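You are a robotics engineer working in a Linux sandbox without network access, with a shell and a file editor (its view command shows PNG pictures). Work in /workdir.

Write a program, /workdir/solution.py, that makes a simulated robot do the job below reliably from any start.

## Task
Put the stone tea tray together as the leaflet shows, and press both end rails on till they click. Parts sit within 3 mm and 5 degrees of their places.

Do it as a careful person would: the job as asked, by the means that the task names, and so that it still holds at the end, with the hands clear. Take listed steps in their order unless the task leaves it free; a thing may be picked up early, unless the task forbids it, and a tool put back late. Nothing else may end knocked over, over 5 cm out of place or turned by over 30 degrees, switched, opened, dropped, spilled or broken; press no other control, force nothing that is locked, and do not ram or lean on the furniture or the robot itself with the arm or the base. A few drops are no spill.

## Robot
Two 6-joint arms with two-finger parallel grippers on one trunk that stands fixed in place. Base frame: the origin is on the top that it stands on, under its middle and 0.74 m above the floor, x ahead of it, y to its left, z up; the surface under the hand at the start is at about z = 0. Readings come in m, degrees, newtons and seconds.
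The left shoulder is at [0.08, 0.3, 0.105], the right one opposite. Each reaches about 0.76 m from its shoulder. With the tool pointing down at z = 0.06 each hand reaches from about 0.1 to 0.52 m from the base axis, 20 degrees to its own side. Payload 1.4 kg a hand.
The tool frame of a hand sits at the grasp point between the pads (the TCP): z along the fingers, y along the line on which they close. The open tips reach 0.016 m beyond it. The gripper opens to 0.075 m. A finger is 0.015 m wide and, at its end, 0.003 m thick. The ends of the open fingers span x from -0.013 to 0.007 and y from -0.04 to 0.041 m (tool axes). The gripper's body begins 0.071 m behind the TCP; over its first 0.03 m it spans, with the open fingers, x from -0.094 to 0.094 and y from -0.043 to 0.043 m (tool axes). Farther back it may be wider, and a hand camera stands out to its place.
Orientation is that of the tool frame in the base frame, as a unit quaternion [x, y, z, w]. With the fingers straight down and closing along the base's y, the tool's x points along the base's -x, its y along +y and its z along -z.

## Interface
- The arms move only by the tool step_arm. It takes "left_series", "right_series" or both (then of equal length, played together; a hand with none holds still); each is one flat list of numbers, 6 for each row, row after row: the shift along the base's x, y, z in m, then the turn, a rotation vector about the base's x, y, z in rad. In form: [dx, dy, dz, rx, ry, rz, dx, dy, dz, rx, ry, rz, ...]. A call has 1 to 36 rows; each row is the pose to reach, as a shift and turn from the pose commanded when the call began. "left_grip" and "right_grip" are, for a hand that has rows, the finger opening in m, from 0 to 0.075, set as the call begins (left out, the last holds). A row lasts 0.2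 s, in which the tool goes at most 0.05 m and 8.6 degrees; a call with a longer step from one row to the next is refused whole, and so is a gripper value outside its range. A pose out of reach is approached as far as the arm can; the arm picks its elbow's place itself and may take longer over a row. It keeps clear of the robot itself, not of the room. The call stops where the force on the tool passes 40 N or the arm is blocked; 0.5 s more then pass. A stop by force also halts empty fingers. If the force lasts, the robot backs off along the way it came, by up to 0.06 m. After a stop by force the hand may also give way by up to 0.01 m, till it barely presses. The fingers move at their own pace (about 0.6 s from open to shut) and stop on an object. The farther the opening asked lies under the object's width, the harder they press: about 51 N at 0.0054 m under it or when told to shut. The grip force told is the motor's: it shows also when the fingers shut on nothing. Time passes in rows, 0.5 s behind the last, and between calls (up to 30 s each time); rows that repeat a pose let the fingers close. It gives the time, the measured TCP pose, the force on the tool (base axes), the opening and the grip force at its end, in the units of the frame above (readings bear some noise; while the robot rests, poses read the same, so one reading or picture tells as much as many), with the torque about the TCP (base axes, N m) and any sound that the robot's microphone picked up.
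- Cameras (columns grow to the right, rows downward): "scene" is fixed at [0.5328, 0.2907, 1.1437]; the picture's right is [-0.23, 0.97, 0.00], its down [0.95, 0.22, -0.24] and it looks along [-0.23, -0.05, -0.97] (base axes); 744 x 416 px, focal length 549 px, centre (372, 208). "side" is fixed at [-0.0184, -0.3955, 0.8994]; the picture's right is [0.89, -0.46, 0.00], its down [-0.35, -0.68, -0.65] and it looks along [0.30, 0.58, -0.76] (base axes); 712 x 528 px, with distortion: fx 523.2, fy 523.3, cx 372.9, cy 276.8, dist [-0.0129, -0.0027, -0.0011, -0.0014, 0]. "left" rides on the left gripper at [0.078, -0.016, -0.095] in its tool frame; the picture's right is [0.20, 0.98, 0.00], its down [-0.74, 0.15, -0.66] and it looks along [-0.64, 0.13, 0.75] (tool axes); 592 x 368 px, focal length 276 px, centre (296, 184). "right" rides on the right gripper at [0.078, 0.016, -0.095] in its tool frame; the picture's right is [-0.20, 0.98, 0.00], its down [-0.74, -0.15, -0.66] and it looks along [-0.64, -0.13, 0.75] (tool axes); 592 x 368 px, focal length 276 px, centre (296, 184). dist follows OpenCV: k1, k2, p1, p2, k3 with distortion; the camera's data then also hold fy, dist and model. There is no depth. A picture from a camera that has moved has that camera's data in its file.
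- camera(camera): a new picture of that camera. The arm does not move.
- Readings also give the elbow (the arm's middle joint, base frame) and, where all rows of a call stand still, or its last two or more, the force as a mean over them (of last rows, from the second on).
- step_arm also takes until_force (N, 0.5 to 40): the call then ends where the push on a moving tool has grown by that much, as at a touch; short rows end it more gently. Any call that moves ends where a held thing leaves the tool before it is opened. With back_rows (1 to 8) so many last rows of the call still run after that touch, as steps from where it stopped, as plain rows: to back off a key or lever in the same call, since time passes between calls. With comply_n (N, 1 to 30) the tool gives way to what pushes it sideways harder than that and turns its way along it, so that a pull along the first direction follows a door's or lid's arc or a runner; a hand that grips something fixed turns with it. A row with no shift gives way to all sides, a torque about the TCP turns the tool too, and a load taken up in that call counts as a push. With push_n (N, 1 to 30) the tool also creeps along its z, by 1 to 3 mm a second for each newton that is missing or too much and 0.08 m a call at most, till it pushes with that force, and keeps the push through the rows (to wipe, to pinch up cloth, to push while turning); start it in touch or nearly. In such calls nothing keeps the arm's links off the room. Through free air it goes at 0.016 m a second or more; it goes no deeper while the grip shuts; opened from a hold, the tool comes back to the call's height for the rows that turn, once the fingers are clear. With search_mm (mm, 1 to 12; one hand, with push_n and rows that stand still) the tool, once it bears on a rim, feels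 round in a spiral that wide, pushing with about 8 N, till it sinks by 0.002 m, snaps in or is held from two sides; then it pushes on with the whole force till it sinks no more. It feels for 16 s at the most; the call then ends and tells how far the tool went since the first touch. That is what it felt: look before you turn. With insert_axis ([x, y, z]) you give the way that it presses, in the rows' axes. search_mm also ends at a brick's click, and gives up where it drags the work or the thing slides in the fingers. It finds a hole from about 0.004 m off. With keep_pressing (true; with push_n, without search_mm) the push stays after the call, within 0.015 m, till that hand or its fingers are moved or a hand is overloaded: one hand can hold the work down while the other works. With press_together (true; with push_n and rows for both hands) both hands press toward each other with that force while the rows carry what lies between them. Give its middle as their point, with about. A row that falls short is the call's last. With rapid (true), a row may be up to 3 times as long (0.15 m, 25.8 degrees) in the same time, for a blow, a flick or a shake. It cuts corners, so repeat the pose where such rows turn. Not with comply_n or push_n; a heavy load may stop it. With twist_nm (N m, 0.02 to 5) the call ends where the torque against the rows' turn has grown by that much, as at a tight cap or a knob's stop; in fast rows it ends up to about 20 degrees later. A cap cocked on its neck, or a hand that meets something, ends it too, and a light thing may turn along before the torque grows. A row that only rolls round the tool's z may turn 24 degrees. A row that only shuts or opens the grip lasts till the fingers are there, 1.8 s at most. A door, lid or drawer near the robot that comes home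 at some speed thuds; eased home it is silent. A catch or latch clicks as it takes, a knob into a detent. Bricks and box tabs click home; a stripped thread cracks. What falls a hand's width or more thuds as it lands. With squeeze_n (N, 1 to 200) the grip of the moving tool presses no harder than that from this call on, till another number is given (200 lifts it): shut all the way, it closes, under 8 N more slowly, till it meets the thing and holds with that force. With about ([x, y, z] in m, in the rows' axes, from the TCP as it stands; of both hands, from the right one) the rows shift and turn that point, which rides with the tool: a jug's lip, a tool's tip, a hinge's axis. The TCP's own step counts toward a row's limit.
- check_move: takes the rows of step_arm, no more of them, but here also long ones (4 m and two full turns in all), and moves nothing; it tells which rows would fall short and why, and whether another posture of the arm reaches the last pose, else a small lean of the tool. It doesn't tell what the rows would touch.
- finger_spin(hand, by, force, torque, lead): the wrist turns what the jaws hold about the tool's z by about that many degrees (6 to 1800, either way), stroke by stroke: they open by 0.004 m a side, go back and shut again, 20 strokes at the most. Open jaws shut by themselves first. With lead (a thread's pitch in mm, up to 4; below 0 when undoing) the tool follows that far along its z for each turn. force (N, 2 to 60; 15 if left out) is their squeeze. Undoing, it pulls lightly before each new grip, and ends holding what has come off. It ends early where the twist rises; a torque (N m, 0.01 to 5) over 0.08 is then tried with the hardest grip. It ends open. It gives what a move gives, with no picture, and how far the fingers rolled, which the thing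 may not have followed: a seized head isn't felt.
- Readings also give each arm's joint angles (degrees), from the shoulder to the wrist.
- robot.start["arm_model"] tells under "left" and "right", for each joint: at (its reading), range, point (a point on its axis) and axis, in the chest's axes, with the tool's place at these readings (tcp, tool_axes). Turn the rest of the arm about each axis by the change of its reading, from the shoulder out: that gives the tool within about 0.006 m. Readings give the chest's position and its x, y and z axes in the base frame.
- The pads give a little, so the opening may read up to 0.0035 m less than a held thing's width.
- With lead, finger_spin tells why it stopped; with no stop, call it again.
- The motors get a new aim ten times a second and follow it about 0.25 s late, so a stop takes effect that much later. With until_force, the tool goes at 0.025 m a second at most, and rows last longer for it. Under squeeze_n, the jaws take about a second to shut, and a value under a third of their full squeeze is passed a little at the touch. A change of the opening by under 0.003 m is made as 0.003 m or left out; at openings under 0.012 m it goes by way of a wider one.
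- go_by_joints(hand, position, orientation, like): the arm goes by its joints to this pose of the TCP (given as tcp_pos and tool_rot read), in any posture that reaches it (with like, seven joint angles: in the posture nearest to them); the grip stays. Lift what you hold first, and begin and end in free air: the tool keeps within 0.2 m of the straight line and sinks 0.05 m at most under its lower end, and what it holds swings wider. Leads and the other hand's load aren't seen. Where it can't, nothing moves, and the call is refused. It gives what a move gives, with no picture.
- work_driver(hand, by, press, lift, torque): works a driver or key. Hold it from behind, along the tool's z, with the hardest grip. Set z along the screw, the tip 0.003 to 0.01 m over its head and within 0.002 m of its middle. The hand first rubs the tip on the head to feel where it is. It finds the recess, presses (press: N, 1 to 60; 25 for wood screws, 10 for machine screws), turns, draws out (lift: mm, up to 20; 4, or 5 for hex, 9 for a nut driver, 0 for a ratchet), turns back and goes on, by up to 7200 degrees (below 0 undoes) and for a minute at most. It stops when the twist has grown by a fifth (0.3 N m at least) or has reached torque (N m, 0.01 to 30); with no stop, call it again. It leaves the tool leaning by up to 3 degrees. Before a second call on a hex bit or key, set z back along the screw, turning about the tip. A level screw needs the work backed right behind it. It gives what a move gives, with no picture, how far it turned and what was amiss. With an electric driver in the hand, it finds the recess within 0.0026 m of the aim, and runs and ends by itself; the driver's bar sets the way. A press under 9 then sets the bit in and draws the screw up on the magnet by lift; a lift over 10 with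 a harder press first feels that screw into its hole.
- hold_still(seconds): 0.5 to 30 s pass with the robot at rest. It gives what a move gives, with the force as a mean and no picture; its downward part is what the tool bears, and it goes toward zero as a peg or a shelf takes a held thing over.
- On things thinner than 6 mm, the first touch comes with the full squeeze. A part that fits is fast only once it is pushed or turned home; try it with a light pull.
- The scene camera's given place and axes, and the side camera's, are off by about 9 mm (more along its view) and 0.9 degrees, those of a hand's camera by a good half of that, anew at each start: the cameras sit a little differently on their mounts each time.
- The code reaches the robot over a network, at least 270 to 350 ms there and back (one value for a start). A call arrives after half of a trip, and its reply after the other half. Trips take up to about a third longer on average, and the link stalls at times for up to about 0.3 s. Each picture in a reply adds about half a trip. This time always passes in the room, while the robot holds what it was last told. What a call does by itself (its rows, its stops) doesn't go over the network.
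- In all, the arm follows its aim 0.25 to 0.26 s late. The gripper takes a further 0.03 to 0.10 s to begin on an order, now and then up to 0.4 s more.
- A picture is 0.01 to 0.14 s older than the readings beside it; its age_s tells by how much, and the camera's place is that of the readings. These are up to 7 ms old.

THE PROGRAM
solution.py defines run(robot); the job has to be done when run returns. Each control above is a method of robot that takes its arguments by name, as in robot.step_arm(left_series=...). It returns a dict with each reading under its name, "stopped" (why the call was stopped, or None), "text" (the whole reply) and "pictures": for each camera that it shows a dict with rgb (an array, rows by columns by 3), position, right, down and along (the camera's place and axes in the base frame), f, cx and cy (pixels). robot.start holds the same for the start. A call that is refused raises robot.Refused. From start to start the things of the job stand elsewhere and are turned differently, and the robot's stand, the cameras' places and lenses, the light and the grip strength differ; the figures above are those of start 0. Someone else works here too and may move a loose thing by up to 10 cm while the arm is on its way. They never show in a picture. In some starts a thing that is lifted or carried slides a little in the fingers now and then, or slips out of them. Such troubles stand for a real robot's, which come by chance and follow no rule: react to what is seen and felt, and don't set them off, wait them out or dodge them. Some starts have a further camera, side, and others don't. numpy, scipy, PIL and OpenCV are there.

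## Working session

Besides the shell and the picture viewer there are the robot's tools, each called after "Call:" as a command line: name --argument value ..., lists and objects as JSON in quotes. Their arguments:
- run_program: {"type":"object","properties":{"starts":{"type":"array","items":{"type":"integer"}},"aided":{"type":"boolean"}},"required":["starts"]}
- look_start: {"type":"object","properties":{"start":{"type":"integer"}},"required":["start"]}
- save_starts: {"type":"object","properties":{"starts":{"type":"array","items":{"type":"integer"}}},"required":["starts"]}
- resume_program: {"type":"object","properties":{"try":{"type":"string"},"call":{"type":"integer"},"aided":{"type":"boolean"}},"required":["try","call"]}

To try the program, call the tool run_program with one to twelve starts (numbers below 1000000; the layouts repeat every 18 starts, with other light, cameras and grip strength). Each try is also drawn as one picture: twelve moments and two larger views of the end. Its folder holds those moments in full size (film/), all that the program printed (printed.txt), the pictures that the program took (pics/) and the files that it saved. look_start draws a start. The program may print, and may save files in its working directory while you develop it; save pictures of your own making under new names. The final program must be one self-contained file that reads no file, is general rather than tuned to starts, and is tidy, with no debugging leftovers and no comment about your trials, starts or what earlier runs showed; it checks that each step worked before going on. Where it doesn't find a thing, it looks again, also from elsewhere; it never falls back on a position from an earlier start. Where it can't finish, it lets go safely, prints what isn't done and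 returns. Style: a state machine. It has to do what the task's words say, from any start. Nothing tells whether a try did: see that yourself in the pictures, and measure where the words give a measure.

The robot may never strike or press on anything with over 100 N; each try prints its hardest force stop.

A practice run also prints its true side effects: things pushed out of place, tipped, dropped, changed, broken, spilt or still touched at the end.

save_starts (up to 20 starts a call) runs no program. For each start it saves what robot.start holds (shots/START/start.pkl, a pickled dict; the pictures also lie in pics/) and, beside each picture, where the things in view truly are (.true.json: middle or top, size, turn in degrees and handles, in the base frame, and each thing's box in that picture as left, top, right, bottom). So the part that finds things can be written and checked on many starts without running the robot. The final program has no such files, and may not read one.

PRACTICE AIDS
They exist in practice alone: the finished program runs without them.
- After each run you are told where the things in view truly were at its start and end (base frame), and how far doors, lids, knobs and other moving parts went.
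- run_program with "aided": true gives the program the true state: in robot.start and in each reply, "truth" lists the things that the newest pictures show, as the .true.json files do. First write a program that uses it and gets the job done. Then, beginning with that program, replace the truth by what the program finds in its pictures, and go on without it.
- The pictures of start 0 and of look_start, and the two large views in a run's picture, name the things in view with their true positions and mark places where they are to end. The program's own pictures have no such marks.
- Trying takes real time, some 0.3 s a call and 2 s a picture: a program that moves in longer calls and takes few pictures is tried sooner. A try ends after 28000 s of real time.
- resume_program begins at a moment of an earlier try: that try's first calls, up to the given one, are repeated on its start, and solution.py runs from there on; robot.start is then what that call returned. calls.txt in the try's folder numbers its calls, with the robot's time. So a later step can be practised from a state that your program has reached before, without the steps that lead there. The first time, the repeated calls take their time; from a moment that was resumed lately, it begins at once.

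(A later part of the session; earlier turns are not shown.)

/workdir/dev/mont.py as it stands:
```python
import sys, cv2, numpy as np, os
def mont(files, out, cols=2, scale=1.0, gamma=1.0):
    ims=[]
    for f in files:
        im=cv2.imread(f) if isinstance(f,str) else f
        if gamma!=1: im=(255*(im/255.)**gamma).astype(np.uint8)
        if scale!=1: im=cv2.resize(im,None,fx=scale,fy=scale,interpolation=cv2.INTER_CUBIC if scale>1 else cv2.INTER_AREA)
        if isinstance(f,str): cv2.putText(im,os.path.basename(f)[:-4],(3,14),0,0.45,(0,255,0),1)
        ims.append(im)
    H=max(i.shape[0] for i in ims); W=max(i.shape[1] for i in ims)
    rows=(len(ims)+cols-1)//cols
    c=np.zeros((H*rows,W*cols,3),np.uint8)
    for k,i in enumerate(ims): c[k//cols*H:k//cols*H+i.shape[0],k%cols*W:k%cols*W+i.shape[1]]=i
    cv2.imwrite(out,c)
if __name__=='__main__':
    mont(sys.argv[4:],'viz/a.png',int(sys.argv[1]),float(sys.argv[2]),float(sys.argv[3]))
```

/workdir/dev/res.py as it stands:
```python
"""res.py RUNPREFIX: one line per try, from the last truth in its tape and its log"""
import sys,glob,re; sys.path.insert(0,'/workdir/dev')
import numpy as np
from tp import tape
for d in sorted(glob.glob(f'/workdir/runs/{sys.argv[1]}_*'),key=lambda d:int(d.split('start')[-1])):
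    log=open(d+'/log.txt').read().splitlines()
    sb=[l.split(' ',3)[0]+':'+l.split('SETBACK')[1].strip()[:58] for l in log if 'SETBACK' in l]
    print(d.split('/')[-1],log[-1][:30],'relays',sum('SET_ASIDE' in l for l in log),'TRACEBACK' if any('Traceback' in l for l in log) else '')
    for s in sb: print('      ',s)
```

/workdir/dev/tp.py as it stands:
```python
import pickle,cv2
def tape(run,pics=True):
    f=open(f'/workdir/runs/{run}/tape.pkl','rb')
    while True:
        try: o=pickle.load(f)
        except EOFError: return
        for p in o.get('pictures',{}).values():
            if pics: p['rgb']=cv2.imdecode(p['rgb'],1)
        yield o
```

Call:
run_program --starts '[2,7,9,10,11,12,13,14,15,16,17,22]' --aided true

```text
start 2: the program ran to its end; ended at 1147 s after 444 calls; force stops 0; side effects: none; picture: runs/029_start2/film.png
truly, at the start (base frame, m): stone tea tray middle [0.389, 0.217, 0.027], turned -97.0 degrees; drip pan middle [0.336, 0.488, 0.01], turned 4.0 degrees; notched bearer middle [0.332, 0.621, 0.01], turned -95.0 degrees; notched bearer middle [0.44, 0.713, 0.01], turned -53.0 degrees; pale slat middle [0.315, -0.002, 0.007], turned -3.0 degrees; dark slat middle [0.346, -0.086, 0.007], turned -1.0 degrees; pale slat middle [0.311, 0.041, 0.007], turned -3.0 degrees; pale slat middle [0.265, -0.204, 0.007], turned -2.0 degrees; pale slat middle [0.336, -0.048, 0.007], turned 0.0 degrees; dark slat middle [0.303, -0.287, 0.007], turned 174.0 degrees; pale slat middle [0.4, -0.149, 0.007], turned -10.0 degrees; end rail middle [0.14, 0.384, 0.015], turned -2.0 degrees; end rail middle [0.15, 0.044, 0.015], turned -5.0 degrees; tea tray leaflet middle [0.643, 0.259, 0.133], turned -92.0 degrees;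 rail block middle [0.14, 0.384, 0.007], turned -92.0 degrees; yellow tea caddy middle [0.32, -0.62, 0.017], turned -90.0 degrees
truly, at the end (base frame, m): stone tea tray middle [0.389, 0.217, 0.027], turned -97.0 degrees; drip pan middle [0.389, 0.216, 0.018], turned -98.0 degrees; notched bearer middle [0.397, 0.286, 0.04], turned -97.0 degrees; notched bearer middle [0.38, 0.147, 0.04], turned -97.0 degrees; pale slat middle [0.413, 0.215, 0.048], turned -97.0 degrees; dark slat middle [0.438, 0.21, 0.048], turned -97.0 degrees; pale slat middle [0.463, 0.208, 0.048], turned -97.0 degrees; pale slat middle [0.364, 0.221, 0.048], turned 83.0 degrees; pale slat middle [0.388, 0.217, 0.048], turned -97.0 degrees; dark slat middle [0.339, 0.223, 0.048], turned -97.0 degrees; pale slat middle [0.314, 0.227, 0.048], turned 83.0 degrees; end rail middle [0.404, 0.336, 0.055], turned -97.0 degrees; end rail middle [0.373, 0.098, 0.055], turned 83.0 degrees; rail block middle [0.14, 0.384, 0.007], turned -92.0 degrees
Setback: the bearer stays 26 mm above its seat.
The tea tray is put together.

start 7: the program ran to its end; ended at 1206 s after 465 calls; force stops 0; side effects: none; picture: runs/029_start7/film.png
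truly, at the start (base frame, m): stone tea tray middle [0.367, 0.24, 0.027], turned -97.0 degrees; drip pan middle [0.319, 0.491, 0.01], turned 1.0 degrees; notched bearer middle [0.37, 0.616, 0.01], turned 92.0 degrees; notched bearer middle [0.41, 0.73, 0.01], turned 34.0 degrees; pale slat middle [0.332, -0.002, 0.007], turned 5.0 degrees; dark slat middle [0.459, -0.121, 0.007], turned -178.0 degrees; pale slat middle [0.272, 0.053, 0.007], turned 7.0 degrees; pale slat middle [0.38, -0.214, 0.007], turned 3.0 degrees; pale slat middle [0.345, -0.063, 0.007], turned -3.0 degrees; dark slat middle [0.37, -0.286, 0.007], turned 175.0 degrees; pale slat middle [0.318, -0.169, 0.007], turned -2.0 degrees; end rail middle [0.141, 0.375, 0.015], turned -3.0 degrees; end rail middle [0.117, 0.112, 0.015], turned 0.0 degrees; rail block middle [0.141, 0.375, 0.007], turned -93.0 degrees; yellow tea caddy middle [0.32, -0.62, 0.017], turned -90.0 degrees; green tea caddy middle [0.22, -0.62, 0.017], turned -90.0 degrees
truly, at the end (base frame, m): stone tea tray middle [0.367, 0.24, 0.027], turned -97.0 degrees; drip pan middle [0.366, 0.241, 0.018], turned -97.0 degrees; notched bearer middle [0.375, 0.31, 0.04], turned 83.0 degrees; notched bearer middle [0.358, 0.171, 0.04], turned 83.0 degrees; pale slat middle [0.392, 0.237, 0.048], turned -97.0 degrees; dark slat middle [0.416, 0.235, 0.048], turned -97.0 degrees; pale slat middle [0.441, 0.231, 0.048], turned -97.0 degrees; pale slat middle [0.292, 0.25, 0.048], turned 83.0 degrees; pale slat middle [0.367, 0.241, 0.048], turned -97.0 degrees; dark slat middle [0.317, 0.247, 0.048], turned -97.0 degrees; pale slat middle [0.342, 0.244, 0.048], turned 83.0 degrees; end rail middle [0.381, 0.359, 0.055], turned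 -97.0 degrees; end rail middle [0.352, 0.121, 0.055], turned 83.0 degrees
Setback: the dark slat is not under the hand.
Setback: the right arm was stopped: stopped in row 13 (right hand): the held thing left the tool; the commanded pose is now the measured one.
Setback: the left arm was stopped: stopped in row 5 (left hand): the held thing left the tool; the commanded pose is now the measured one.
The tea tray is put together.

start 9: the program ran to its end; ended at 1119 s after 460 calls; force stops 0; side effects: none; picture: runs/029_start9/film.png
truly, at the start (base frame, m): stone tea tray middle [0.341, 0.223, 0.027], turned -108.0 degrees; drip pan middle [0.33, 0.49, 0.01], turned 0.0 degrees; notched bearer middle [0.295, 0.651, 0.01], turned -77.0 degrees; notched bearer middle [0.347, 0.736, 0.01], turned -73.0 degrees; pale slat middle [0.345, 0.007, 0.007], turned 0.0 degrees; dark slat middle [0.309, -0.091, 0.007], turned 2.0 degrees; pale slat middle [0.32, 0.04, 0.007], turned 0.0 degrees; pale slat middle [0.316, -0.28, 0.007], turned -9.0 degrees; pale slat middle [0.345, -0.04, 0.007], turned -7.0 degrees; dark slat middle [0.359, -0.139, 0.007], turned -4.0 degrees; pale slat middle [0.344, -0.204, 0.007], turned 10.0 degrees; end rail middle [0.154, 0.341, 0.015], turned -5.0 degrees; end rail middle [0.143, 0.072, 0.015], turned 5.0 degrees; tea tray leaflet middle [0.63, 0.231, 0.133], turned -97.0 degrees; rail block middle [0.154, 0.341, 0.007], turned -95.0 degrees; rail block middle [0.143, 0.072, 0.007], turned -85.0 degrees
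truly, at the end (base frame, m): stone tea tray middle [0.341, 0.223, 0.027], turned -108.0 degrees; drip pan middle [0.341, 0.224, 0.018], turned 72.0 degrees; notched bearer middle [0.361, 0.29, 0.04], turned -107.0 degrees; notched bearer middle [0.32, 0.156, 0.04], turned -107.0 degrees; pale slat middle [0.364, 0.215, 0.048], turned 73.0 degrees; dark slat middle [0.388, 0.207, 0.048], turned 73.0 degrees; pale slat middle [0.412, 0.201, 0.048], turned 73.0 degrees; pale slat middle [0.269, 0.246, 0.048], turned -107.0 degrees; pale slat middle [0.341, 0.222, 0.048], turned 73.0 degrees; dark slat middle [0.293, 0.238, 0.048], turned -107.0 degrees; pale slat middle [0.317, 0.23, 0.048], turned -107.0 degrees; end rail middle [0.377, 0.338, 0.055], turned -108.0 degrees; end rail middle [0.304, 0.109, 0.055], turned 72.0 degrees
Setback: no pale slat lies where one was seen.
The tea tray is put together.

start 10: the program ran to its end; ended at 1330 s after 501 calls; force stops 0; side effects: none; picture: runs/029_start10/film.png
truly, at the start (base frame, m): stone tea tray middle [0.414, 0.157, 0.027], turned 86.0 degrees; drip pan middle [0.377, 0.429, 0.01], turned 4.0 degrees; notched bearer middle [0.383, 0.577, 0.01], turned 92.0 degrees; notched bearer middle [0.436, 0.685, 0.01], turned -42.0 degrees; pale slat middle [0.392, -0.061, 0.007], turned -4.0 degrees; dark slat middle [0.356, -0.137, 0.007], turned -4.0 degrees; pale slat middle [0.362, -0.016, 0.007], turned 4.0 degrees; pale slat middle [0.502, -0.32, 0.007], turned -167.0 degrees; pale slat middle [0.386, -0.098, 0.007], turned 0.0 degrees; dark slat middle [0.399, -0.177, 0.007], turned 2.0 degrees; pale slat middle [0.348, -0.243, 0.007], turned -4.0 degrees; end rail middle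 [0.27, 0.202, 0.012], turned -179.0 degrees; end rail middle [0.166, 0.068, 0.015], turned -18.0 degrees; rail block middle [0.215, 0.295, 0.007], turned -90.0 degrees; tea tray leaflet middle [0.678, 0.113, 0.133], turned -94.0 degrees; rail block middle [0.166, 0.068, 0.007], turned -108.0 degrees
truly, at the end (base frame, m): stone tea tray middle [0.414, 0.157, 0.027], turned 86.0 degrees; drip pan middle [0.413, 0.156, 0.018], turned -93.0 degrees; notched bearer middle [0.418, 0.227, 0.04], turned 86.0 degrees; notched bearer middle [0.409, 0.087, 0.04], turned -94.0 degrees; pale slat middle [0.439, 0.156, 0.048], turned -93.0 degrees; dark slat middle [0.464, 0.153, 0.048], turned -93.0 degrees; pale slat middle [0.489, 0.153, 0.048], turned 87.0 degrees; pale slat middle [0.339, 0.163, 0.048], turned -94.0 degrees; pale slat middle [0.414, 0.158, 0.048], turned -93.0 degrees; dark slat middle [0.363, 0.161, 0.048], turned 86.0 degrees; pale slat middle [0.389, 0.158, 0.048], turned 87.0 degrees; end rail middle [0.421, 0.277, 0.055], turned -93.0 degrees; end rail middle [0.407, 0.037, 0.055], turned 86.0 degrees
Setback: the pale slat stays 6 mm above its seat.
Setback: the pale slat stays 6 mm above its seat.
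Setback: the pale slat stays 6 mm above its seat.
Setback: the pale slat doesn't go in with this grasp.
Setback: the pale slat is not under the hand.
Setback: the dark slat is not under the hand.
The tea tray is put together.

start 11: the program ran to its end; ended at 1298 s after 548 calls; force stops 0; side effects: none; picture: runs/029_start11/film.png
truly, at the start (base frame, m): stone tea tray middle [0.414, 0.16, 0.027], turned -91.0 degrees; drip pan middle [0.437, 0.476, 0.01], turned -89.0 degrees; notched bearer middle [0.358, 0.709, 0.01], turned 114.0 degrees; notched bearer middle [0.414, 0.633, 0.01], turned 90.0 degrees; pale slat middle [0.317, -0.031, 0.007], turned 14.0 degrees; dark slat middle [0.331, -0.313, 0.007], turned -2.0 degrees; pale slat middle [0.409, -0.18, 0.007], turned 0.0 degrees; pale slat middle [0.368, -0.271, 0.007], turned -3.0 degrees; pale slat middle [0.434, -0.122, 0.007], turned 1.0 degrees; dark slat middle [0.38, -0.39, 0.007], turned -12.0 degrees; pale slat middle [0.377, -0.223, 0.007], turned 5.0 degrees; end rail middle [0.203, 0.357, 0.015], turned 14.0 degrees; end rail middle [0.151, 0.105, 0.015], turned -10.0 degrees; rail block middle [0.203, 0.357, 0.007], turned -76.0 degrees; tea tray leaflet middle [0.643, 0.171, 0.133], turned -92.0 degrees; rail block middle [0.151, 0.105, 0.007], turned -100.0 degrees
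truly, at the end (base frame, m): stone tea tray middle [0.414, 0.16, 0.027], turned -91.0 degrees; drip pan middle [0.414, 0.159, 0.018], turned 89.0 degrees; notched bearer middle [0.413, 0.09, 0.04], turned 89.0 degrees; notched bearer middle [0.415, 0.23, 0.04], turned 89.0 degrees; pale slat middle [0.489, 0.159, 0.048], turned -91.0 degrees; dark slat middle [0.463, 0.159, 0.048], turned 89.0 degrees; pale slat middle [0.414, 0.16, 0.048], turned 89.0 degrees; pale slat middle [0.339, 0.161, 0.048], turned 89.0 degrees; pale slat middle [0.439, 0.16, 0.048], turned 89.0 degrees; dark slat middle [0.364, 0.16, 0.048], turned 89.0 degrees; pale slat middle [0.389, 0.161, 0.048], turned 89.0 degrees; end rail middle [0.416, 0.28, 0.055], turned -91.0 degrees; end rail middle [0.412, 0.04, 0.055], turned 89.0 degrees
The tea tray is put together.

start 12: the program ran to its end; ended at 1320 s after 573 calls; force stops 0; side effects: none; picture: runs/029_start12/film.png
truly, at the start (base frame, m): stone tea tray middle [0.432, 0.169, 0.027], turned -84.0 degrees; drip pan middle [0.411, 0.433, 0.01], turned 0.0 degrees; notched bearer middle [0.502, 0.568, 0.01], turned 87.0 degrees; notched bearer middle [0.47, 0.66, 0.01], turned -51.0 degrees; pale slat middle [0.418, -0.054, 0.007], turned 6.0 degrees; dark slat middle [0.445, -0.131, 0.007], turned 1.0 degrees; pale slat middle [0.385, -0.003, 0.007], turned 2.0 degrees; pale slat middle [0.248, -0.251, 0.007], turned 3.0 degrees; pale slat middle [0.386, -0.098, 0.007], turned 0.0 degrees; dark slat middle [0.287, -0.173, 0.007], turned 4.0 degrees; pale slat middle [0.256, -0.348, 0.007], turned 17.0 degrees; end rail middle [0.245, 0.279, 0.015], turned -1.0 degrees; end rail middle [0.158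, 0.261, 0.012], turned 3.0 degrees; rail block middle [0.245, 0.279, 0.007], turned -91.0 degrees; tea tray leaflet middle [0.696, 0.262, 0.133], turned -90.0 degrees; rail block middle [0.215, 0.045, 0.007], turned -90.0 degrees
truly, at the end (base frame, m): stone tea tray middle [0.432, 0.169, 0.027], turned -84.0 degrees; drip pan middle [0.431, 0.168, 0.018], turned -84.0 degrees; notched bearer middle [0.439, 0.1, 0.04], turned 96.0 degrees; notched bearer middle [0.424, 0.239, 0.04], turned -84.0 degrees; pale slat middle [0.406, 0.167, 0.048], turned -84.0 degrees; dark slat middle [0.481, 0.173, 0.048], turned -84.0 degrees; pale slat middle [0.357, 0.16, 0.048], turned -84.0 degrees; pale slat middle [0.456, 0.173, 0.048], turned -84.0 degrees; pale slat middle [0.431, 0.17, 0.048], turned -84.0 degrees; dark slat middle [0.382, 0.164, 0.048], turned 96.0 degrees; pale slat middle [0.506, 0.177, 0.048], turned -84.0 degrees; end rail middle [0.419, 0.288, 0.055], turned 96.0 degrees; end rail middle [0.445, 0.05, 0.055], turned -84.0 degrees
Setback: the pale slat is not under the hand.
Setback: neither hand can bring the pale slat to the tray.
The tea tray is put together.

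start 13: the program ran to its end; ended at 1430 s after 559 calls; force stops 0; side effects: none; picture: runs/029_start13/film.png
truly, at the start (base frame, m): stone tea tray middle [0.411, 0.151, 0.027], turned -88.0 degrees; drip pan middle [0.42, 0.417, 0.01], turned -2.0 degrees; notched bearer middle [0.442, 0.555, 0.01], turned -82.0 degrees; notched bearer middle [0.218, 0.638, 0.01], turned 74.0 degrees; pale slat middle [0.357, -0.052, 0.007], turned -6.0 degrees; dark slat middle [0.391, -0.139, 0.007], turned -2.0 degrees; pale slat middle [0.37, -0.01, 0.007], turned 0.0 degrees; pale slat middle [0.259, -0.313, 0.007], turned -19.0 degrees; pale slat middle [0.398, -0.094, 0.007], turned 0.0 degrees; dark slat middle [0.407, -0.184, 0.007], turned -6.0 degrees; pale slat middle [0.282, -0.235, 0.007], turned -4.0 degrees; end rail middle [0.228, 0.308, 0.015], turned 5.0 degrees; end rail middle [0.153, 0.058, 0.015], turned -26.0 degrees; rail block middle [0.228, 0.308, 0.007], turned -85.0 degrees; tea tray leaflet middle [0.682, 0.298, 0.133], turned -85.0 degrees; rail block middle [0.153, 0.058, 0.007], turned -116.0 degrees
truly, at the end (base frame, m): stone tea tray middle [0.411, 0.151, 0.027], turned -88.0 degrees; drip pan middle [0.41, 0.15, 0.018], turned -88.0 degrees; notched bearer middle [0.408, 0.221, 0.04], turned -88.0 degrees; notched bearer middle [0.413, 0.081, 0.04], turned 92.0 degrees; pale slat middle [0.385, 0.151, 0.048], turned -88.0 degrees; dark slat middle [0.36, 0.149, 0.048], turned 92.0 degrees; pale slat middle [0.336, 0.149, 0.048], turned -88.0 degrees; pale slat middle [0.486, 0.153, 0.048], turned -88.0 degrees; pale slat middle [0.411, 0.152, 0.048], turned -88.0 degrees; dark slat middle [0.46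, 0.152, 0.048], turned 92.0 degrees; pale slat middle [0.435, 0.153, 0.048], turned 92.0 degrees; end rail middle [0.414, 0.031, 0.055], turned 92.0 degrees; end rail middle [0.116, 0.113, 0.015], turned -25.0 degrees; rail block middle [0.152, 0.058, 0.007], turned -116.0 degrees; rail block middle [0.228, 0.308, 0.007], turned -85.0 degrees
Setback: the pale slat stays 7 mm above its seat.
Setback: the end rail stays 14 mm above its seat.
Setback: the end rail has fallen over.
Setback: the end rail has fallen over.
Setback: no end rail lies where one was seen.
Setback: no end rail lies where one was seen.
Setback: the end rail has fallen over.
Setback: no end rail lies where one was seen.
Setback: no end rail lies where one was seen.

start 14: the program ran to its end; ended at 1355 s after 470 calls; force stops 0; side effects: none; picture: runs/029_start14/film.png
truly, at the start (base frame, m): stone tea tray middle [0.363, 0.148, 0.027], turned 177.0 degrees; drip pan middle [0.369, 0.374, 0.01], turned 2.0 degrees; notched bearer middle [0.369, 0.507, 0.01], turned 85.0 degrees; notched bearer middle [0.308, 0.614, 0.01], turned -45.0 degrees; pale slat middle [0.357, -0.11, 0.007], turned 1.0 degrees; dark slat middle [0.394, -0.195, 0.007], turned 5.0 degrees; pale slat middle [0.377, -0.021, 0.007], turned -3.0 degrees; pale slat middle [0.399, -0.384, 0.007], turned 173.0 degrees; pale slat middle [0.336, -0.148, 0.007], turned 0.0 degrees; dark slat middle [0.406, -0.24, 0.007], turned 0.0 degrees; pale slat middle [0.359, -0.285, 0.007], turned -3.0 degrees; end rail middle [0.163, 0.284, 0.015], turned -13.0 degrees; end rail middle [0.131, -0.033, 0.015], turned 15.0 degrees; rail block middle [0.163, 0.284, 0.007], turned -103.0 degrees; tea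 tray leaflet middle [0.643, 0.105, 0.133], turned -94.0 degrees; rail block middle [0.131, -0.033, 0.007], turned -75.0 degrees
truly, at the end (base frame, m): stone tea tray middle [0.363, 0.148, 0.027], turned 177.0 degrees; drip pan middle [0.364, 0.148, 0.018], turned -3.0 degrees; notched bearer middle [0.433, 0.144, 0.04], turned -3.0 degrees; notched bearer middle [0.292, 0.15, 0.04], turned 178.0 degrees; pale slat middle [0.361, 0.122, 0.048], turned 178.0 degrees; dark slat middle [0.359, 0.097, 0.048], turned 178.0 degrees; pale slat middle [0.36, 0.072, 0.048], turned -3.0 degrees; pale slat middle [0.366, 0.222, 0.048], turned -3.0 degrees; pale slat middle [0.362, 0.147, 0.048], turned 177.0 degrees; dark slat middle [0.364, 0.197, 0.048], turned 177.0 degrees; pale slat middle [0.363, 0.172, 0.048], turned 178.0 degrees; end rail middle [0.163, 0.284, 0.015], turned -13.0 degrees; end rail middle [0.482, 0.142, 0.055], turned -3.0 degrees; rail block middle [0.163, 0.284, 0.007], turned -103.0 degrees; rail block middle [0.131, -0.033, 0.007], turned -75.0 degrees; tea tray leaflet middle [0.643, 0.105, 0.133], turned -94.0 degrees
Setback: no end rail lies where one was seen.
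Setback: no end rail lies where one was seen.
Setback: a end rail is not in sight.
Setback: no end rail lies where one was seen.
Setback: no end rail lies where one was seen.
Setback: no end rail lies where one was seen.
Setback: the end rail has fallen over.
Setback: the end rail has fallen over.

start 15: the program ran to its end; ended at 1205 s after 419 calls; force stops 0; side effects: none; picture: runs/029_start15/film.png
truly, at the start (base frame, m): stone tea tray middle [0.366, 0.164, 0.027], turned -92.0 degrees; drip pan middle [0.426, 0.473, 0.01], turned 177.0 degrees; notched bearer middle [0.238, 0.542, 0.01], turned 10.0 degrees; notched bearer middle [0.366, 0.677, 0.01], turned -43.0 degrees; pale slat middle [0.475, -0.055, 0.007], turned -4.0 degrees; dark slat middle [0.366, -0.146, 0.007], turned -2.0 degrees; pale slat middle [0.383, -0.009, 0.007], turned 2.0 degrees; pale slat middle [0.348, -0.322, 0.007], turned -45.0 degrees; pale slat middle [0.39, -0.099, 0.007], turned 3.0 degrees; dark slat middle [0.432, -0.189, 0.007], turned 1.0 degrees; pale slat middle [0.147, -0.192, 0.007], turned -90.0 degrees; end rail middle [0.202, 0.29, 0.015], turned 0.0 degrees; end rail middle [0.152, 0.054, 0.015], turned -32.0 degrees; rail block middle [0.202, 0.29, 0.007], turned -90.0 degrees; tea tray leaflet middle [0.664, 0.213, 0.133], turned -90.0 degrees; rail block middle [0.152, 0.054, 0.007], turned -122.0 degrees
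truly, at the end (base frame, m): stone tea tray middle [0.366, 0.164, 0.027], turned -92.0 degrees; drip pan middle [0.366, 0.162, 0.018], turned 88.0 degrees; notched bearer middle [0.368, 0.234, 0.04], turned -92.0 degrees; notched bearer middle [0.364, 0.093, 0.04], turned -92.0 degrees; pale slat middle [0.341, 0.164, 0.048], turned 88.0 degrees; dark slat middle [0.17, -0.023, 0.007], turned 60.0 degrees; pale slat middle [0.441, 0.16, 0.048], turned -92.0 degrees; pale slat middle [0.291, 0.167, 0.048], turned 88.0 degrees; pale slat middle [0.366, 0.163, 0.048], turned -92.0 degrees; dark slat middle [0.432, -0.189, 0.007], turned 1.0 degrees; pale slat middle [0.39, 0.162, 0.048], turned 88.0 degrees; end rail middle [0.202, 0.29, 0.015], turned 0.0 degrees; end rail middle [0.152, 0.054, 0.015], turned -32.0 degrees; rail block middle [0.152, 0.054, 0.007], turned -122.0 degrees; rail block middle [0.202, 0.29, 0.007], turned -90.0 degrees
Setback: the bearer is not under the hand.
Setback: the pale slat is not under the hand.
Setback: the dark slat is not under the hand.
Setback: the dark slat is not under the hand.
Setback: the dark slat is not under the hand.
Setback: the dark slat is not under the hand.
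Setback: the dark slat is not under the hand.
Setback: the dark slat is not under the hand.
Setback: the dark slat is not under the hand.

start 16: the program ran to its end; ended at 1202 s after 556 calls; force stops 0; side effects: none; picture: runs/029_start16/film.png
truly, at the start (base frame, m): stone tea tray middle [0.398, 0.242, 0.027], turned -92.0 degrees; drip pan middle [0.38, 0.49, 0.01], turned 0.0 degrees; notched bearer middle [0.356, 0.613, 0.01], turned -92.0 degrees; notched bearer middle [0.497, 0.696, 0.01], turned 100.0 degrees; pale slat middle [0.389, -0.002, 0.007], turned -2.0 degrees; dark slat middle [0.389, -0.094, 0.007], turned 2.0 degrees; pale slat middle [0.382, 0.062, 0.007], turned 1.0 degrees; pale slat middle [0.409, -0.233, 0.007], turned 3.0 degrees; pale slat middle [0.304, -0.051, 0.007], turned 1.0 degrees; dark slat middle [0.297, -0.319, 0.007], turned -8.0 degrees; pale slat middle [0.468, -0.184, 0.007], turned -7.0 degrees; end rail middle [0.186, 0.317, 0.015], turned 12.0 degrees; end rail middle [0.127, 0.089, 0.012], turned -166.0 degrees; rail block middle [0.186, 0.317, 0.007], turned -78.0 degrees; tea tray leaflet middle [0.657, 0.211, 0.133], turned -91.0 degrees; rail block middle [0.215, 0.095, 0.007], turned -90.0 degrees
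truly, at the end (base frame, m): stone tea tray middle [0.398, 0.242, 0.027], turned -92.0 degrees; drip pan middle [0.398, 0.24, 0.018], turned -92.0 degrees; notched bearer middle [0.4, 0.312, 0.04], turned -92.0 degrees; notched bearer middle [0.396, 0.172, 0.04], turned 88.0 degrees; pale slat middle [0.398, 0.242, 0.048], turned -92.0 degrees; dark slat middle [0.448, 0.241, 0.048], turned -91.0 degrees; pale slat middle [0.473, 0.239, 0.048], turned -91.0 degrees; pale slat middle [0.373, 0.243, 0.048], turned 88.0 degrees; pale slat middle [0.423, 0.242, 0.048], turned -92.0 degrees; dark slat middle [0.348, 0.244, 0.048], turned -92.0 degrees; pale slat middle [0.323, 0.245, 0.048], turned 88.0 degrees; end rail middle [0.402, 0.362, 0.055], turned -92.0 degrees; end rail middle [0.394, 0.122, 0.055], turned -92.0 degrees
Setback: the pale slat is not under the hand.
Setback: the end rail stays 13 mm above its seat.
The tea tray is put together.

start 17: the program ran to its end; ended at 1241 s after 514 calls; force stops 0; side effects: none; picture: runs/029_start17/film.png
truly, at the start (base frame, m): stone tea tray middle [0.365, 0.226, 0.027], turned 68.0 degrees; drip pan middle [0.37, 0.494, 0.01], turned 0.0 degrees; notched bearer middle [0.323, 0.61, 0.01], turned -96.0 degrees; notched bearer middle [0.38, 0.728, 0.01], turned -146.0 degrees; pale slat middle [0.263, -0.021, 0.007], turned -5.0 degrees; dark slat middle [0.319, -0.095, 0.007], turned -5.0 degrees; pale slat middle [0.328, 0.023, 0.007], turned 0.0 degrees; pale slat middle [0.244, -0.246, 0.007], turned -6.0 degrees; pale slat middle [0.244, -0.324, 0.007], turned -14.0 degrees; dark slat middle [0.332, -0.143, 0.007], turned 2.0 degrees; pale slat middle [0.417, -0.203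, 0.007], turned 0.0 degrees; end rail middle [0.164, 0.368, 0.015], turned -10.0 degrees; end rail middle [0.158, 0.127, 0.015], turned -4.0 degrees; tea tray leaflet middle [0.633, 0.251, 0.133], turned -88.0 degrees; rail block middle [0.164, 0.368, 0.007], turned -100.0 degrees; rail block middle [0.158, 0.127, 0.007], turned -94.0 degrees
truly, at the end (base frame, m): stone tea tray middle [0.365, 0.226, 0.027], turned 68.0 degrees; drip pan middle [0.365, 0.227, 0.018], turned 68.0 degrees; notched bearer middle [0.391, 0.291, 0.04], turned -112.0 degrees; notched bearer middle [0.339, 0.161, 0.04], turned -112.0 degrees; pale slat middle [0.434, 0.197, 0.048], turned 68.0 degrees; dark slat middle [0.411, 0.207, 0.048], turned 68.0 degrees; pale slat middle [0.388, 0.217, 0.048], turned 68.0 degrees; pale slat middle [0.364, 0.225, 0.048], turned -112.0 degrees; pale slat middle [0.295, 0.254, 0.048], turned -112.0 degrees; dark slat middle [0.318, 0.245, 0.048], turned -112.0 degrees; pale slat middle [0.341, 0.235, 0.048], turned -111.0 degrees; end rail middle [0.41, 0.337, 0.055], turned -112.0 degrees; end rail middle [0.32, 0.115, 0.055], turned 68.0 degrees
The tea tray is put together.

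start 22: the program ran to its end; ended at 1306 s after 534 calls; force stops 0; side effects: none; picture: runs/029_start22/film.png
truly, at the start (base frame, m): stone tea tray middle [0.408, 0.098, 0.027], turned -8.0 degrees; drip pan middle [0.386, 0.345, 0.01], turned 4.0 degrees; notched bearer middle [0.392, 0.468, 0.01], turned -86.0 degrees; notched bearer middle [0.328, 0.538, 0.01], turned 109.0 degrees; pale slat middle [0.397, -0.147, 0.007], turned -4.0 degrees; dark slat middle [0.366, -0.244, 0.007], turned -5.0 degrees; pale slat middle [0.399, -0.061, 0.007], turned -4.0 degrees; pale slat middle [0.397, -0.448, 0.007], turned 152.0 degrees; pale slat middle [0.392, -0.195, 0.007], turned 1.0 degrees; dark slat middle [0.443, -0.296, 0.007], turned -1.0 degrees; pale slat middle [0.451, -0.354, 0.007], turned 2.0 degrees; end rail middle [0.22, 0.189, 0.015], turned 2.0 degrees; end rail middle [0.145, 0.123, 0.012], turned 172.0 degrees; rail block middle [0.22, 0.189, 0.007], turned -88.0 degrees; rail block middle [0.215, -0.055, 0.007], turned -90.0 degrees; tea tray leaflet middle [0.684, 0.065, 0.133], turned -91.0 degrees
truly, at the end (base frame, m): stone tea tray middle [0.393, 0.103, 0.027], turned -7.0 degrees; drip pan middle [0.394, 0.103, 0.018], turned -7.0 degrees; notched bearer middle [0.323, 0.112, 0.04], turned 173.0 degrees; notched bearer middle [0.462, 0.094, 0.04], turned 173.0 degrees; pale slat middle [0.389, 0.078, 0.048], turned 173.0 degrees; dark slat middle [0.386, 0.053, 0.048], turned 173.0 degrees; pale slat middle [0.383, 0.029, 0.048], turned -7.0 degrees; pale slat middle [0.402, 0.177, 0.048], turned -7.0 degrees; pale slat middle [0.392, 0.103, 0.048], turned 173.0 degrees; dark slat middle [0.398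, 0.152, 0.048], turned 173.0 degrees; pale slat middle [0.395, 0.127, 0.048], turned 173.0 degrees; end rail middle [0.512, 0.088, 0.055], turned -7.0 degrees; end rail middle [0.274, 0.119, 0.055], turned 173.0 degrees
The tea tray is put together.
```

```bash
cd /workdir; python3 dev/res.py 029
```

```text
029_start2 442 1135 FINISH relays 4 
       110:the bearer stays 26 mm above its seat
029_start7 463 1194 FINISH relays 3 
       268:the dark slat is not under the hand
       327:the right arm was stopped: stopped in row 13 (right hand):
       422:the left arm was stopped: stopped in row 5 (left hand): th
029_start9 458 1108 FINISH relays 3 
       236:no pale slat lies where one was seen
029_start10 499 1318 FINISH relays 5 
       129:the pale slat stays 6 mm above its seat
       139:the pale slat stays 6 mm above its seat
       149:the pale slat stays 6 mm above its seat
       149:the pale slat doesn't go in with this grasp
       284:the pale slat is not under the hand
       357:the dark slat is not under the hand
029_start11 546 1285 FINISH relays 6 
029_start12 571 1309 FINISH relays 3 
       216:the pale slat is not under the hand
       240:neither hand can bring the pale slat to the tray
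029_start13 559 1429 RECOVER relays 4 
       284:the pale slat stays 7 mm above its seat
       455:the end rail stays 14 mm above its seat
       488:the end rail has fallen over
       498:the end rail has fallen over
       510:no end rail lies where one was seen
       521:no end rail lies where one was seen
       531:the end rail has fallen over
       544:no end rail lies where one was seen
       559:no end rail lies where one was seen
029_start14 470 1354 RECOVER relays 4 
       364:no end rail lies where one was seen
       399:no end rail lies where one was seen
       420:a end rail is not in sight
       422:no end rail lies where one was seen
       440:no end rail lies where one was seen
       450:no end rail lies where one was seen
       460:the end rail has fallen over
       470:the end rail has fallen over
029_start15 419 1204 RECOVER relays 4 
       75:the bearer is not under the hand
       212:the pale slat is not under the hand
       357:the dark slat is not under the hand
       367:the dark slat is not under the hand
       377:the dark slat is not under the hand
       389:the dark slat is not under the hand
       399:the dark slat is not under the hand
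       409:the dark slat is not under the hand
       419:the dark slat is not under the hand
029_start16 554 1190 FINISH relays 4 
       207:the pale slat is not under the hand
       534:the end rail stays 13 mm above its seat
029_start17 512 1230 FINISH relays 5 
029_start22 532 1296 FINISH relays 6 
```

```bash
cd /workdir; dev/show 029_start14 355 470 175 | grep -E "recog|SETB|comb|survey" | cut -c1-230;  dev/show 029_start13 484 535 175 | grep -E "recog|SETB|comb"; python3 dev/replay.py 029_start14 362,364,456,458
```

```text
364 1013 SETBACK no end rail lies where one was seen
367 1024    survey leaflet end (151,284,78|87) end (120,-31,104|84)
370 1038    recognise 0 0.95 0.95
399 1126    survey leaflet end (151,285,77|85) rail(120,-31,106|111)
399 1126 SETBACK no end rail lies where one was seen
400 1126    survey leaflet end (151,284,78|85) rail(120,-33,105|111)
420 1191 SETBACK a end rail is not in sight
422 1200    survey leaflet end (151,284,78|86) rail(121,-33,106|111)
422 1200 SETBACK no end rail lies where one was seen
425 1211    survey leaflet end (151,286,78|67) rail(121,-33,104|112)
436 1244    recognise 1 0.72 0.49 0.56 0.72 0.63 0.77 0.77 0.43 0.64 0.67 0.60 0.70 0.76 0.60 0.72 0.77 0.61 0.70 0.81
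438 1248    recognise 0 0.72 0.45 0.72 0.75 0.54 0.69 0.68 0.42 0.58 0.58 0.26 0.61 0.70 0.26 0.61 0.71 0.52 0.69 0.75
440 1254    recognise 3 0.90 0.38 0.44 0.62 0.46 0.65 0.55 0.43 0.44 0.46 0.57 0.70 0.68 0.57 0.70 0.69 0.49 0.57 0.73
440 1254 SETBACK no end rail lies where one was seen
443 1266    survey leaflet end (151,284,78|86) rail(120,-32,105|111)
446 1278    comb [542.  57.  50.   4. -26.  61.] 45 0.49 0.46 0.43 0.00 0.00 0.00 0.00 0.00
448 1282    recognise None 0.52 0.34 0.36 0.54 0.32 0.26 0.29 0.29 0.31 0.56 0.29 0.38 0.45 0.30 0.42 0.46 0.29 0.27 0.62
450 1287    recognise None 0.43 0.29 0.42 0.44 0.19 0.36 0.29 0.25 0.41 0.53 0.38 0.40 0.64 0.37 0.37 0.47 0.20 0.22 0.63
450 1287 SETBACK no end rail lies where one was seen
453 1300    survey leaflet end (152,288,78|85) rail(120,-34,105|111)
456 1312    comb [573. 112.  67.  -6.  -3.  74.] 45 0.72 0.72 0.70 0.70 0.65 0.64 0.62 0.62
458 1319    recognise 5 0.83 0.65 0.65 0.62 0.69 0.70 0.71 0.61 0.63 0.61 0.49 0.58 0.49 0.47 0.64 0.67 0.63 0.66 0.61
460 1322    recognise 5 0.85 0.63 0.66 0.70 0.64 0.67 0.70 0.64 0.57 0.61 0.50 0.56 0.70 0.50 0.58 0.70 0.65 0.68 0.70
460 1322 SETBACK the end rail has fallen over
463 1334    survey leaflet end (150,286,78|86) rail(121,-33,106|112)
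466 1345    comb [557.  35.  67.   7. -18.  51.] 45 0.71 0.71 0.69 0.67 0.67 0.65 0.63 0.62
468 1350    recognise 5 0.76 0.49 0.53 0.72 0.49 0.42 0.43 0.45 0.50 0.59 0.45 0.49 0.69 0.51 0.57 0.66 0.49 0.53 0.61
470 1354    recognise 5 0.86 0.41 0.33 0.59 0.50 0.55 0.66 0.43 0.37 0.39 0.46 0.49 0.56 0.46 0.43 0.47 0.52 0.57 0.71
470 1354 SETBACK the end rail has fallen over
486 1152    recognise 4 0.85 0.41 0.41 0.59 0.26 0.27 0.40 0.59 0.60 0.94 0.90 0.90 0.26 0.26 0.54
488 1156    recognise 4 1.07 0.33 0.41 0.43 0.19 0.25 0.41 0.15 0.49 0.56 0.87 0.87 0.17 0.42 0.43
488 1156 SETBACK the end rail has fallen over
494 1182    comb [109. 118.   9.   5.   3.  66.] 45 0.72 0.70 0.69 0.68 0.67 0.66 0.54 0.50
496 1188    recognise 4 0.88 0.49 0.48 0.58 0.60 0.56 0.81 0.47 0.93 0.93 0.93 0.48 0.49 0.66
498 1192    recognise 4 1.11 0.33 0.49 0.50 0.24 0.41 0.51 0.25 0.72 0.74 0.91 0.91 0.48 0.49 0.53
498 1192 SETBACK the end rail has fallen over
504 1217    comb [129. 115.  12. -20. -10.  64.] 45 0.44 0.43 0.42 0.39 0.38 0.38 0.38 0.38
506 1224    recognise None 0.51 0.51 0.52 0.58 0.46 0.46 0.46 0.35 0.38 0.55 0.30 0.30 0.31 0.29 0.28 0.30 0.54 0.55 0.58
508 1229    recognise 4 0.70 0.25 0.23 0.39 0.28 0.26 0.74 0.51 0.53 0.52 0.45 0.45 0.55 0.38 0.45 0.55 0.38 0.36 0.60
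510 1234    recognise None 0.00 0.00 0.00 0.00 0.00 0.00 0.00 0.00 0.00 0.00 0.00 0.00 0.00 0.00 0.00 0.00 0.00 0.00 0.00
510 1234 SETBACK no end rail lies where one was seen
517 1268    comb [156. 152.  16. -22.  -7.  62.] 45 0.58 0.49 0.48 0.46 0.44 0.39 0.38 0.36
519 1275    recognise None 0.53 0.30 0.35 0.31 0.23 0.26 0.45 0.10 0.42 0.42 0.33 0.33 0.35 0.33 0.33 0.36 0.42 0.41 0.39
521 1280    recognise None 0.41 0.28 0.28 0.29 0.19 0.17 0.29 0.23 0.14 0.29 0.17 0.21 0.25 0.21 0.25 0.21 0.27 0.29 0.30
521 1280 SETBACK no end rail lies where one was seen
527 1306    comb [111. 111.  10.  -5.   0.  64.] 45 0.55 0.55 0.54 0.47 0.47 0.46 0.45 0.42
529 1313    recognise 3 0.88 0.38 0.50 0.61 0.42 0.55 0.84 0.48 0.53 0.54 0.93 0.93 0.63 0.62 0.57
531 1317    recognise 3 0.87 0.33 0.45 0.60 0.35 0.41 0.55 0.51 0.30 0.29 0.92 0.92 0.20 0.60 0.56
531 1317 SETBACK the end rail has fallen over
Setback: no end rail lies where one was seen.
Setback: no end rail lies where one was seen.
Setback: a end rail is not in sight.
Setback: no end rail lies where one was seen.
Setback: no end rail lies where one was seen.
Setback: no end rail lies where one was seen.
```

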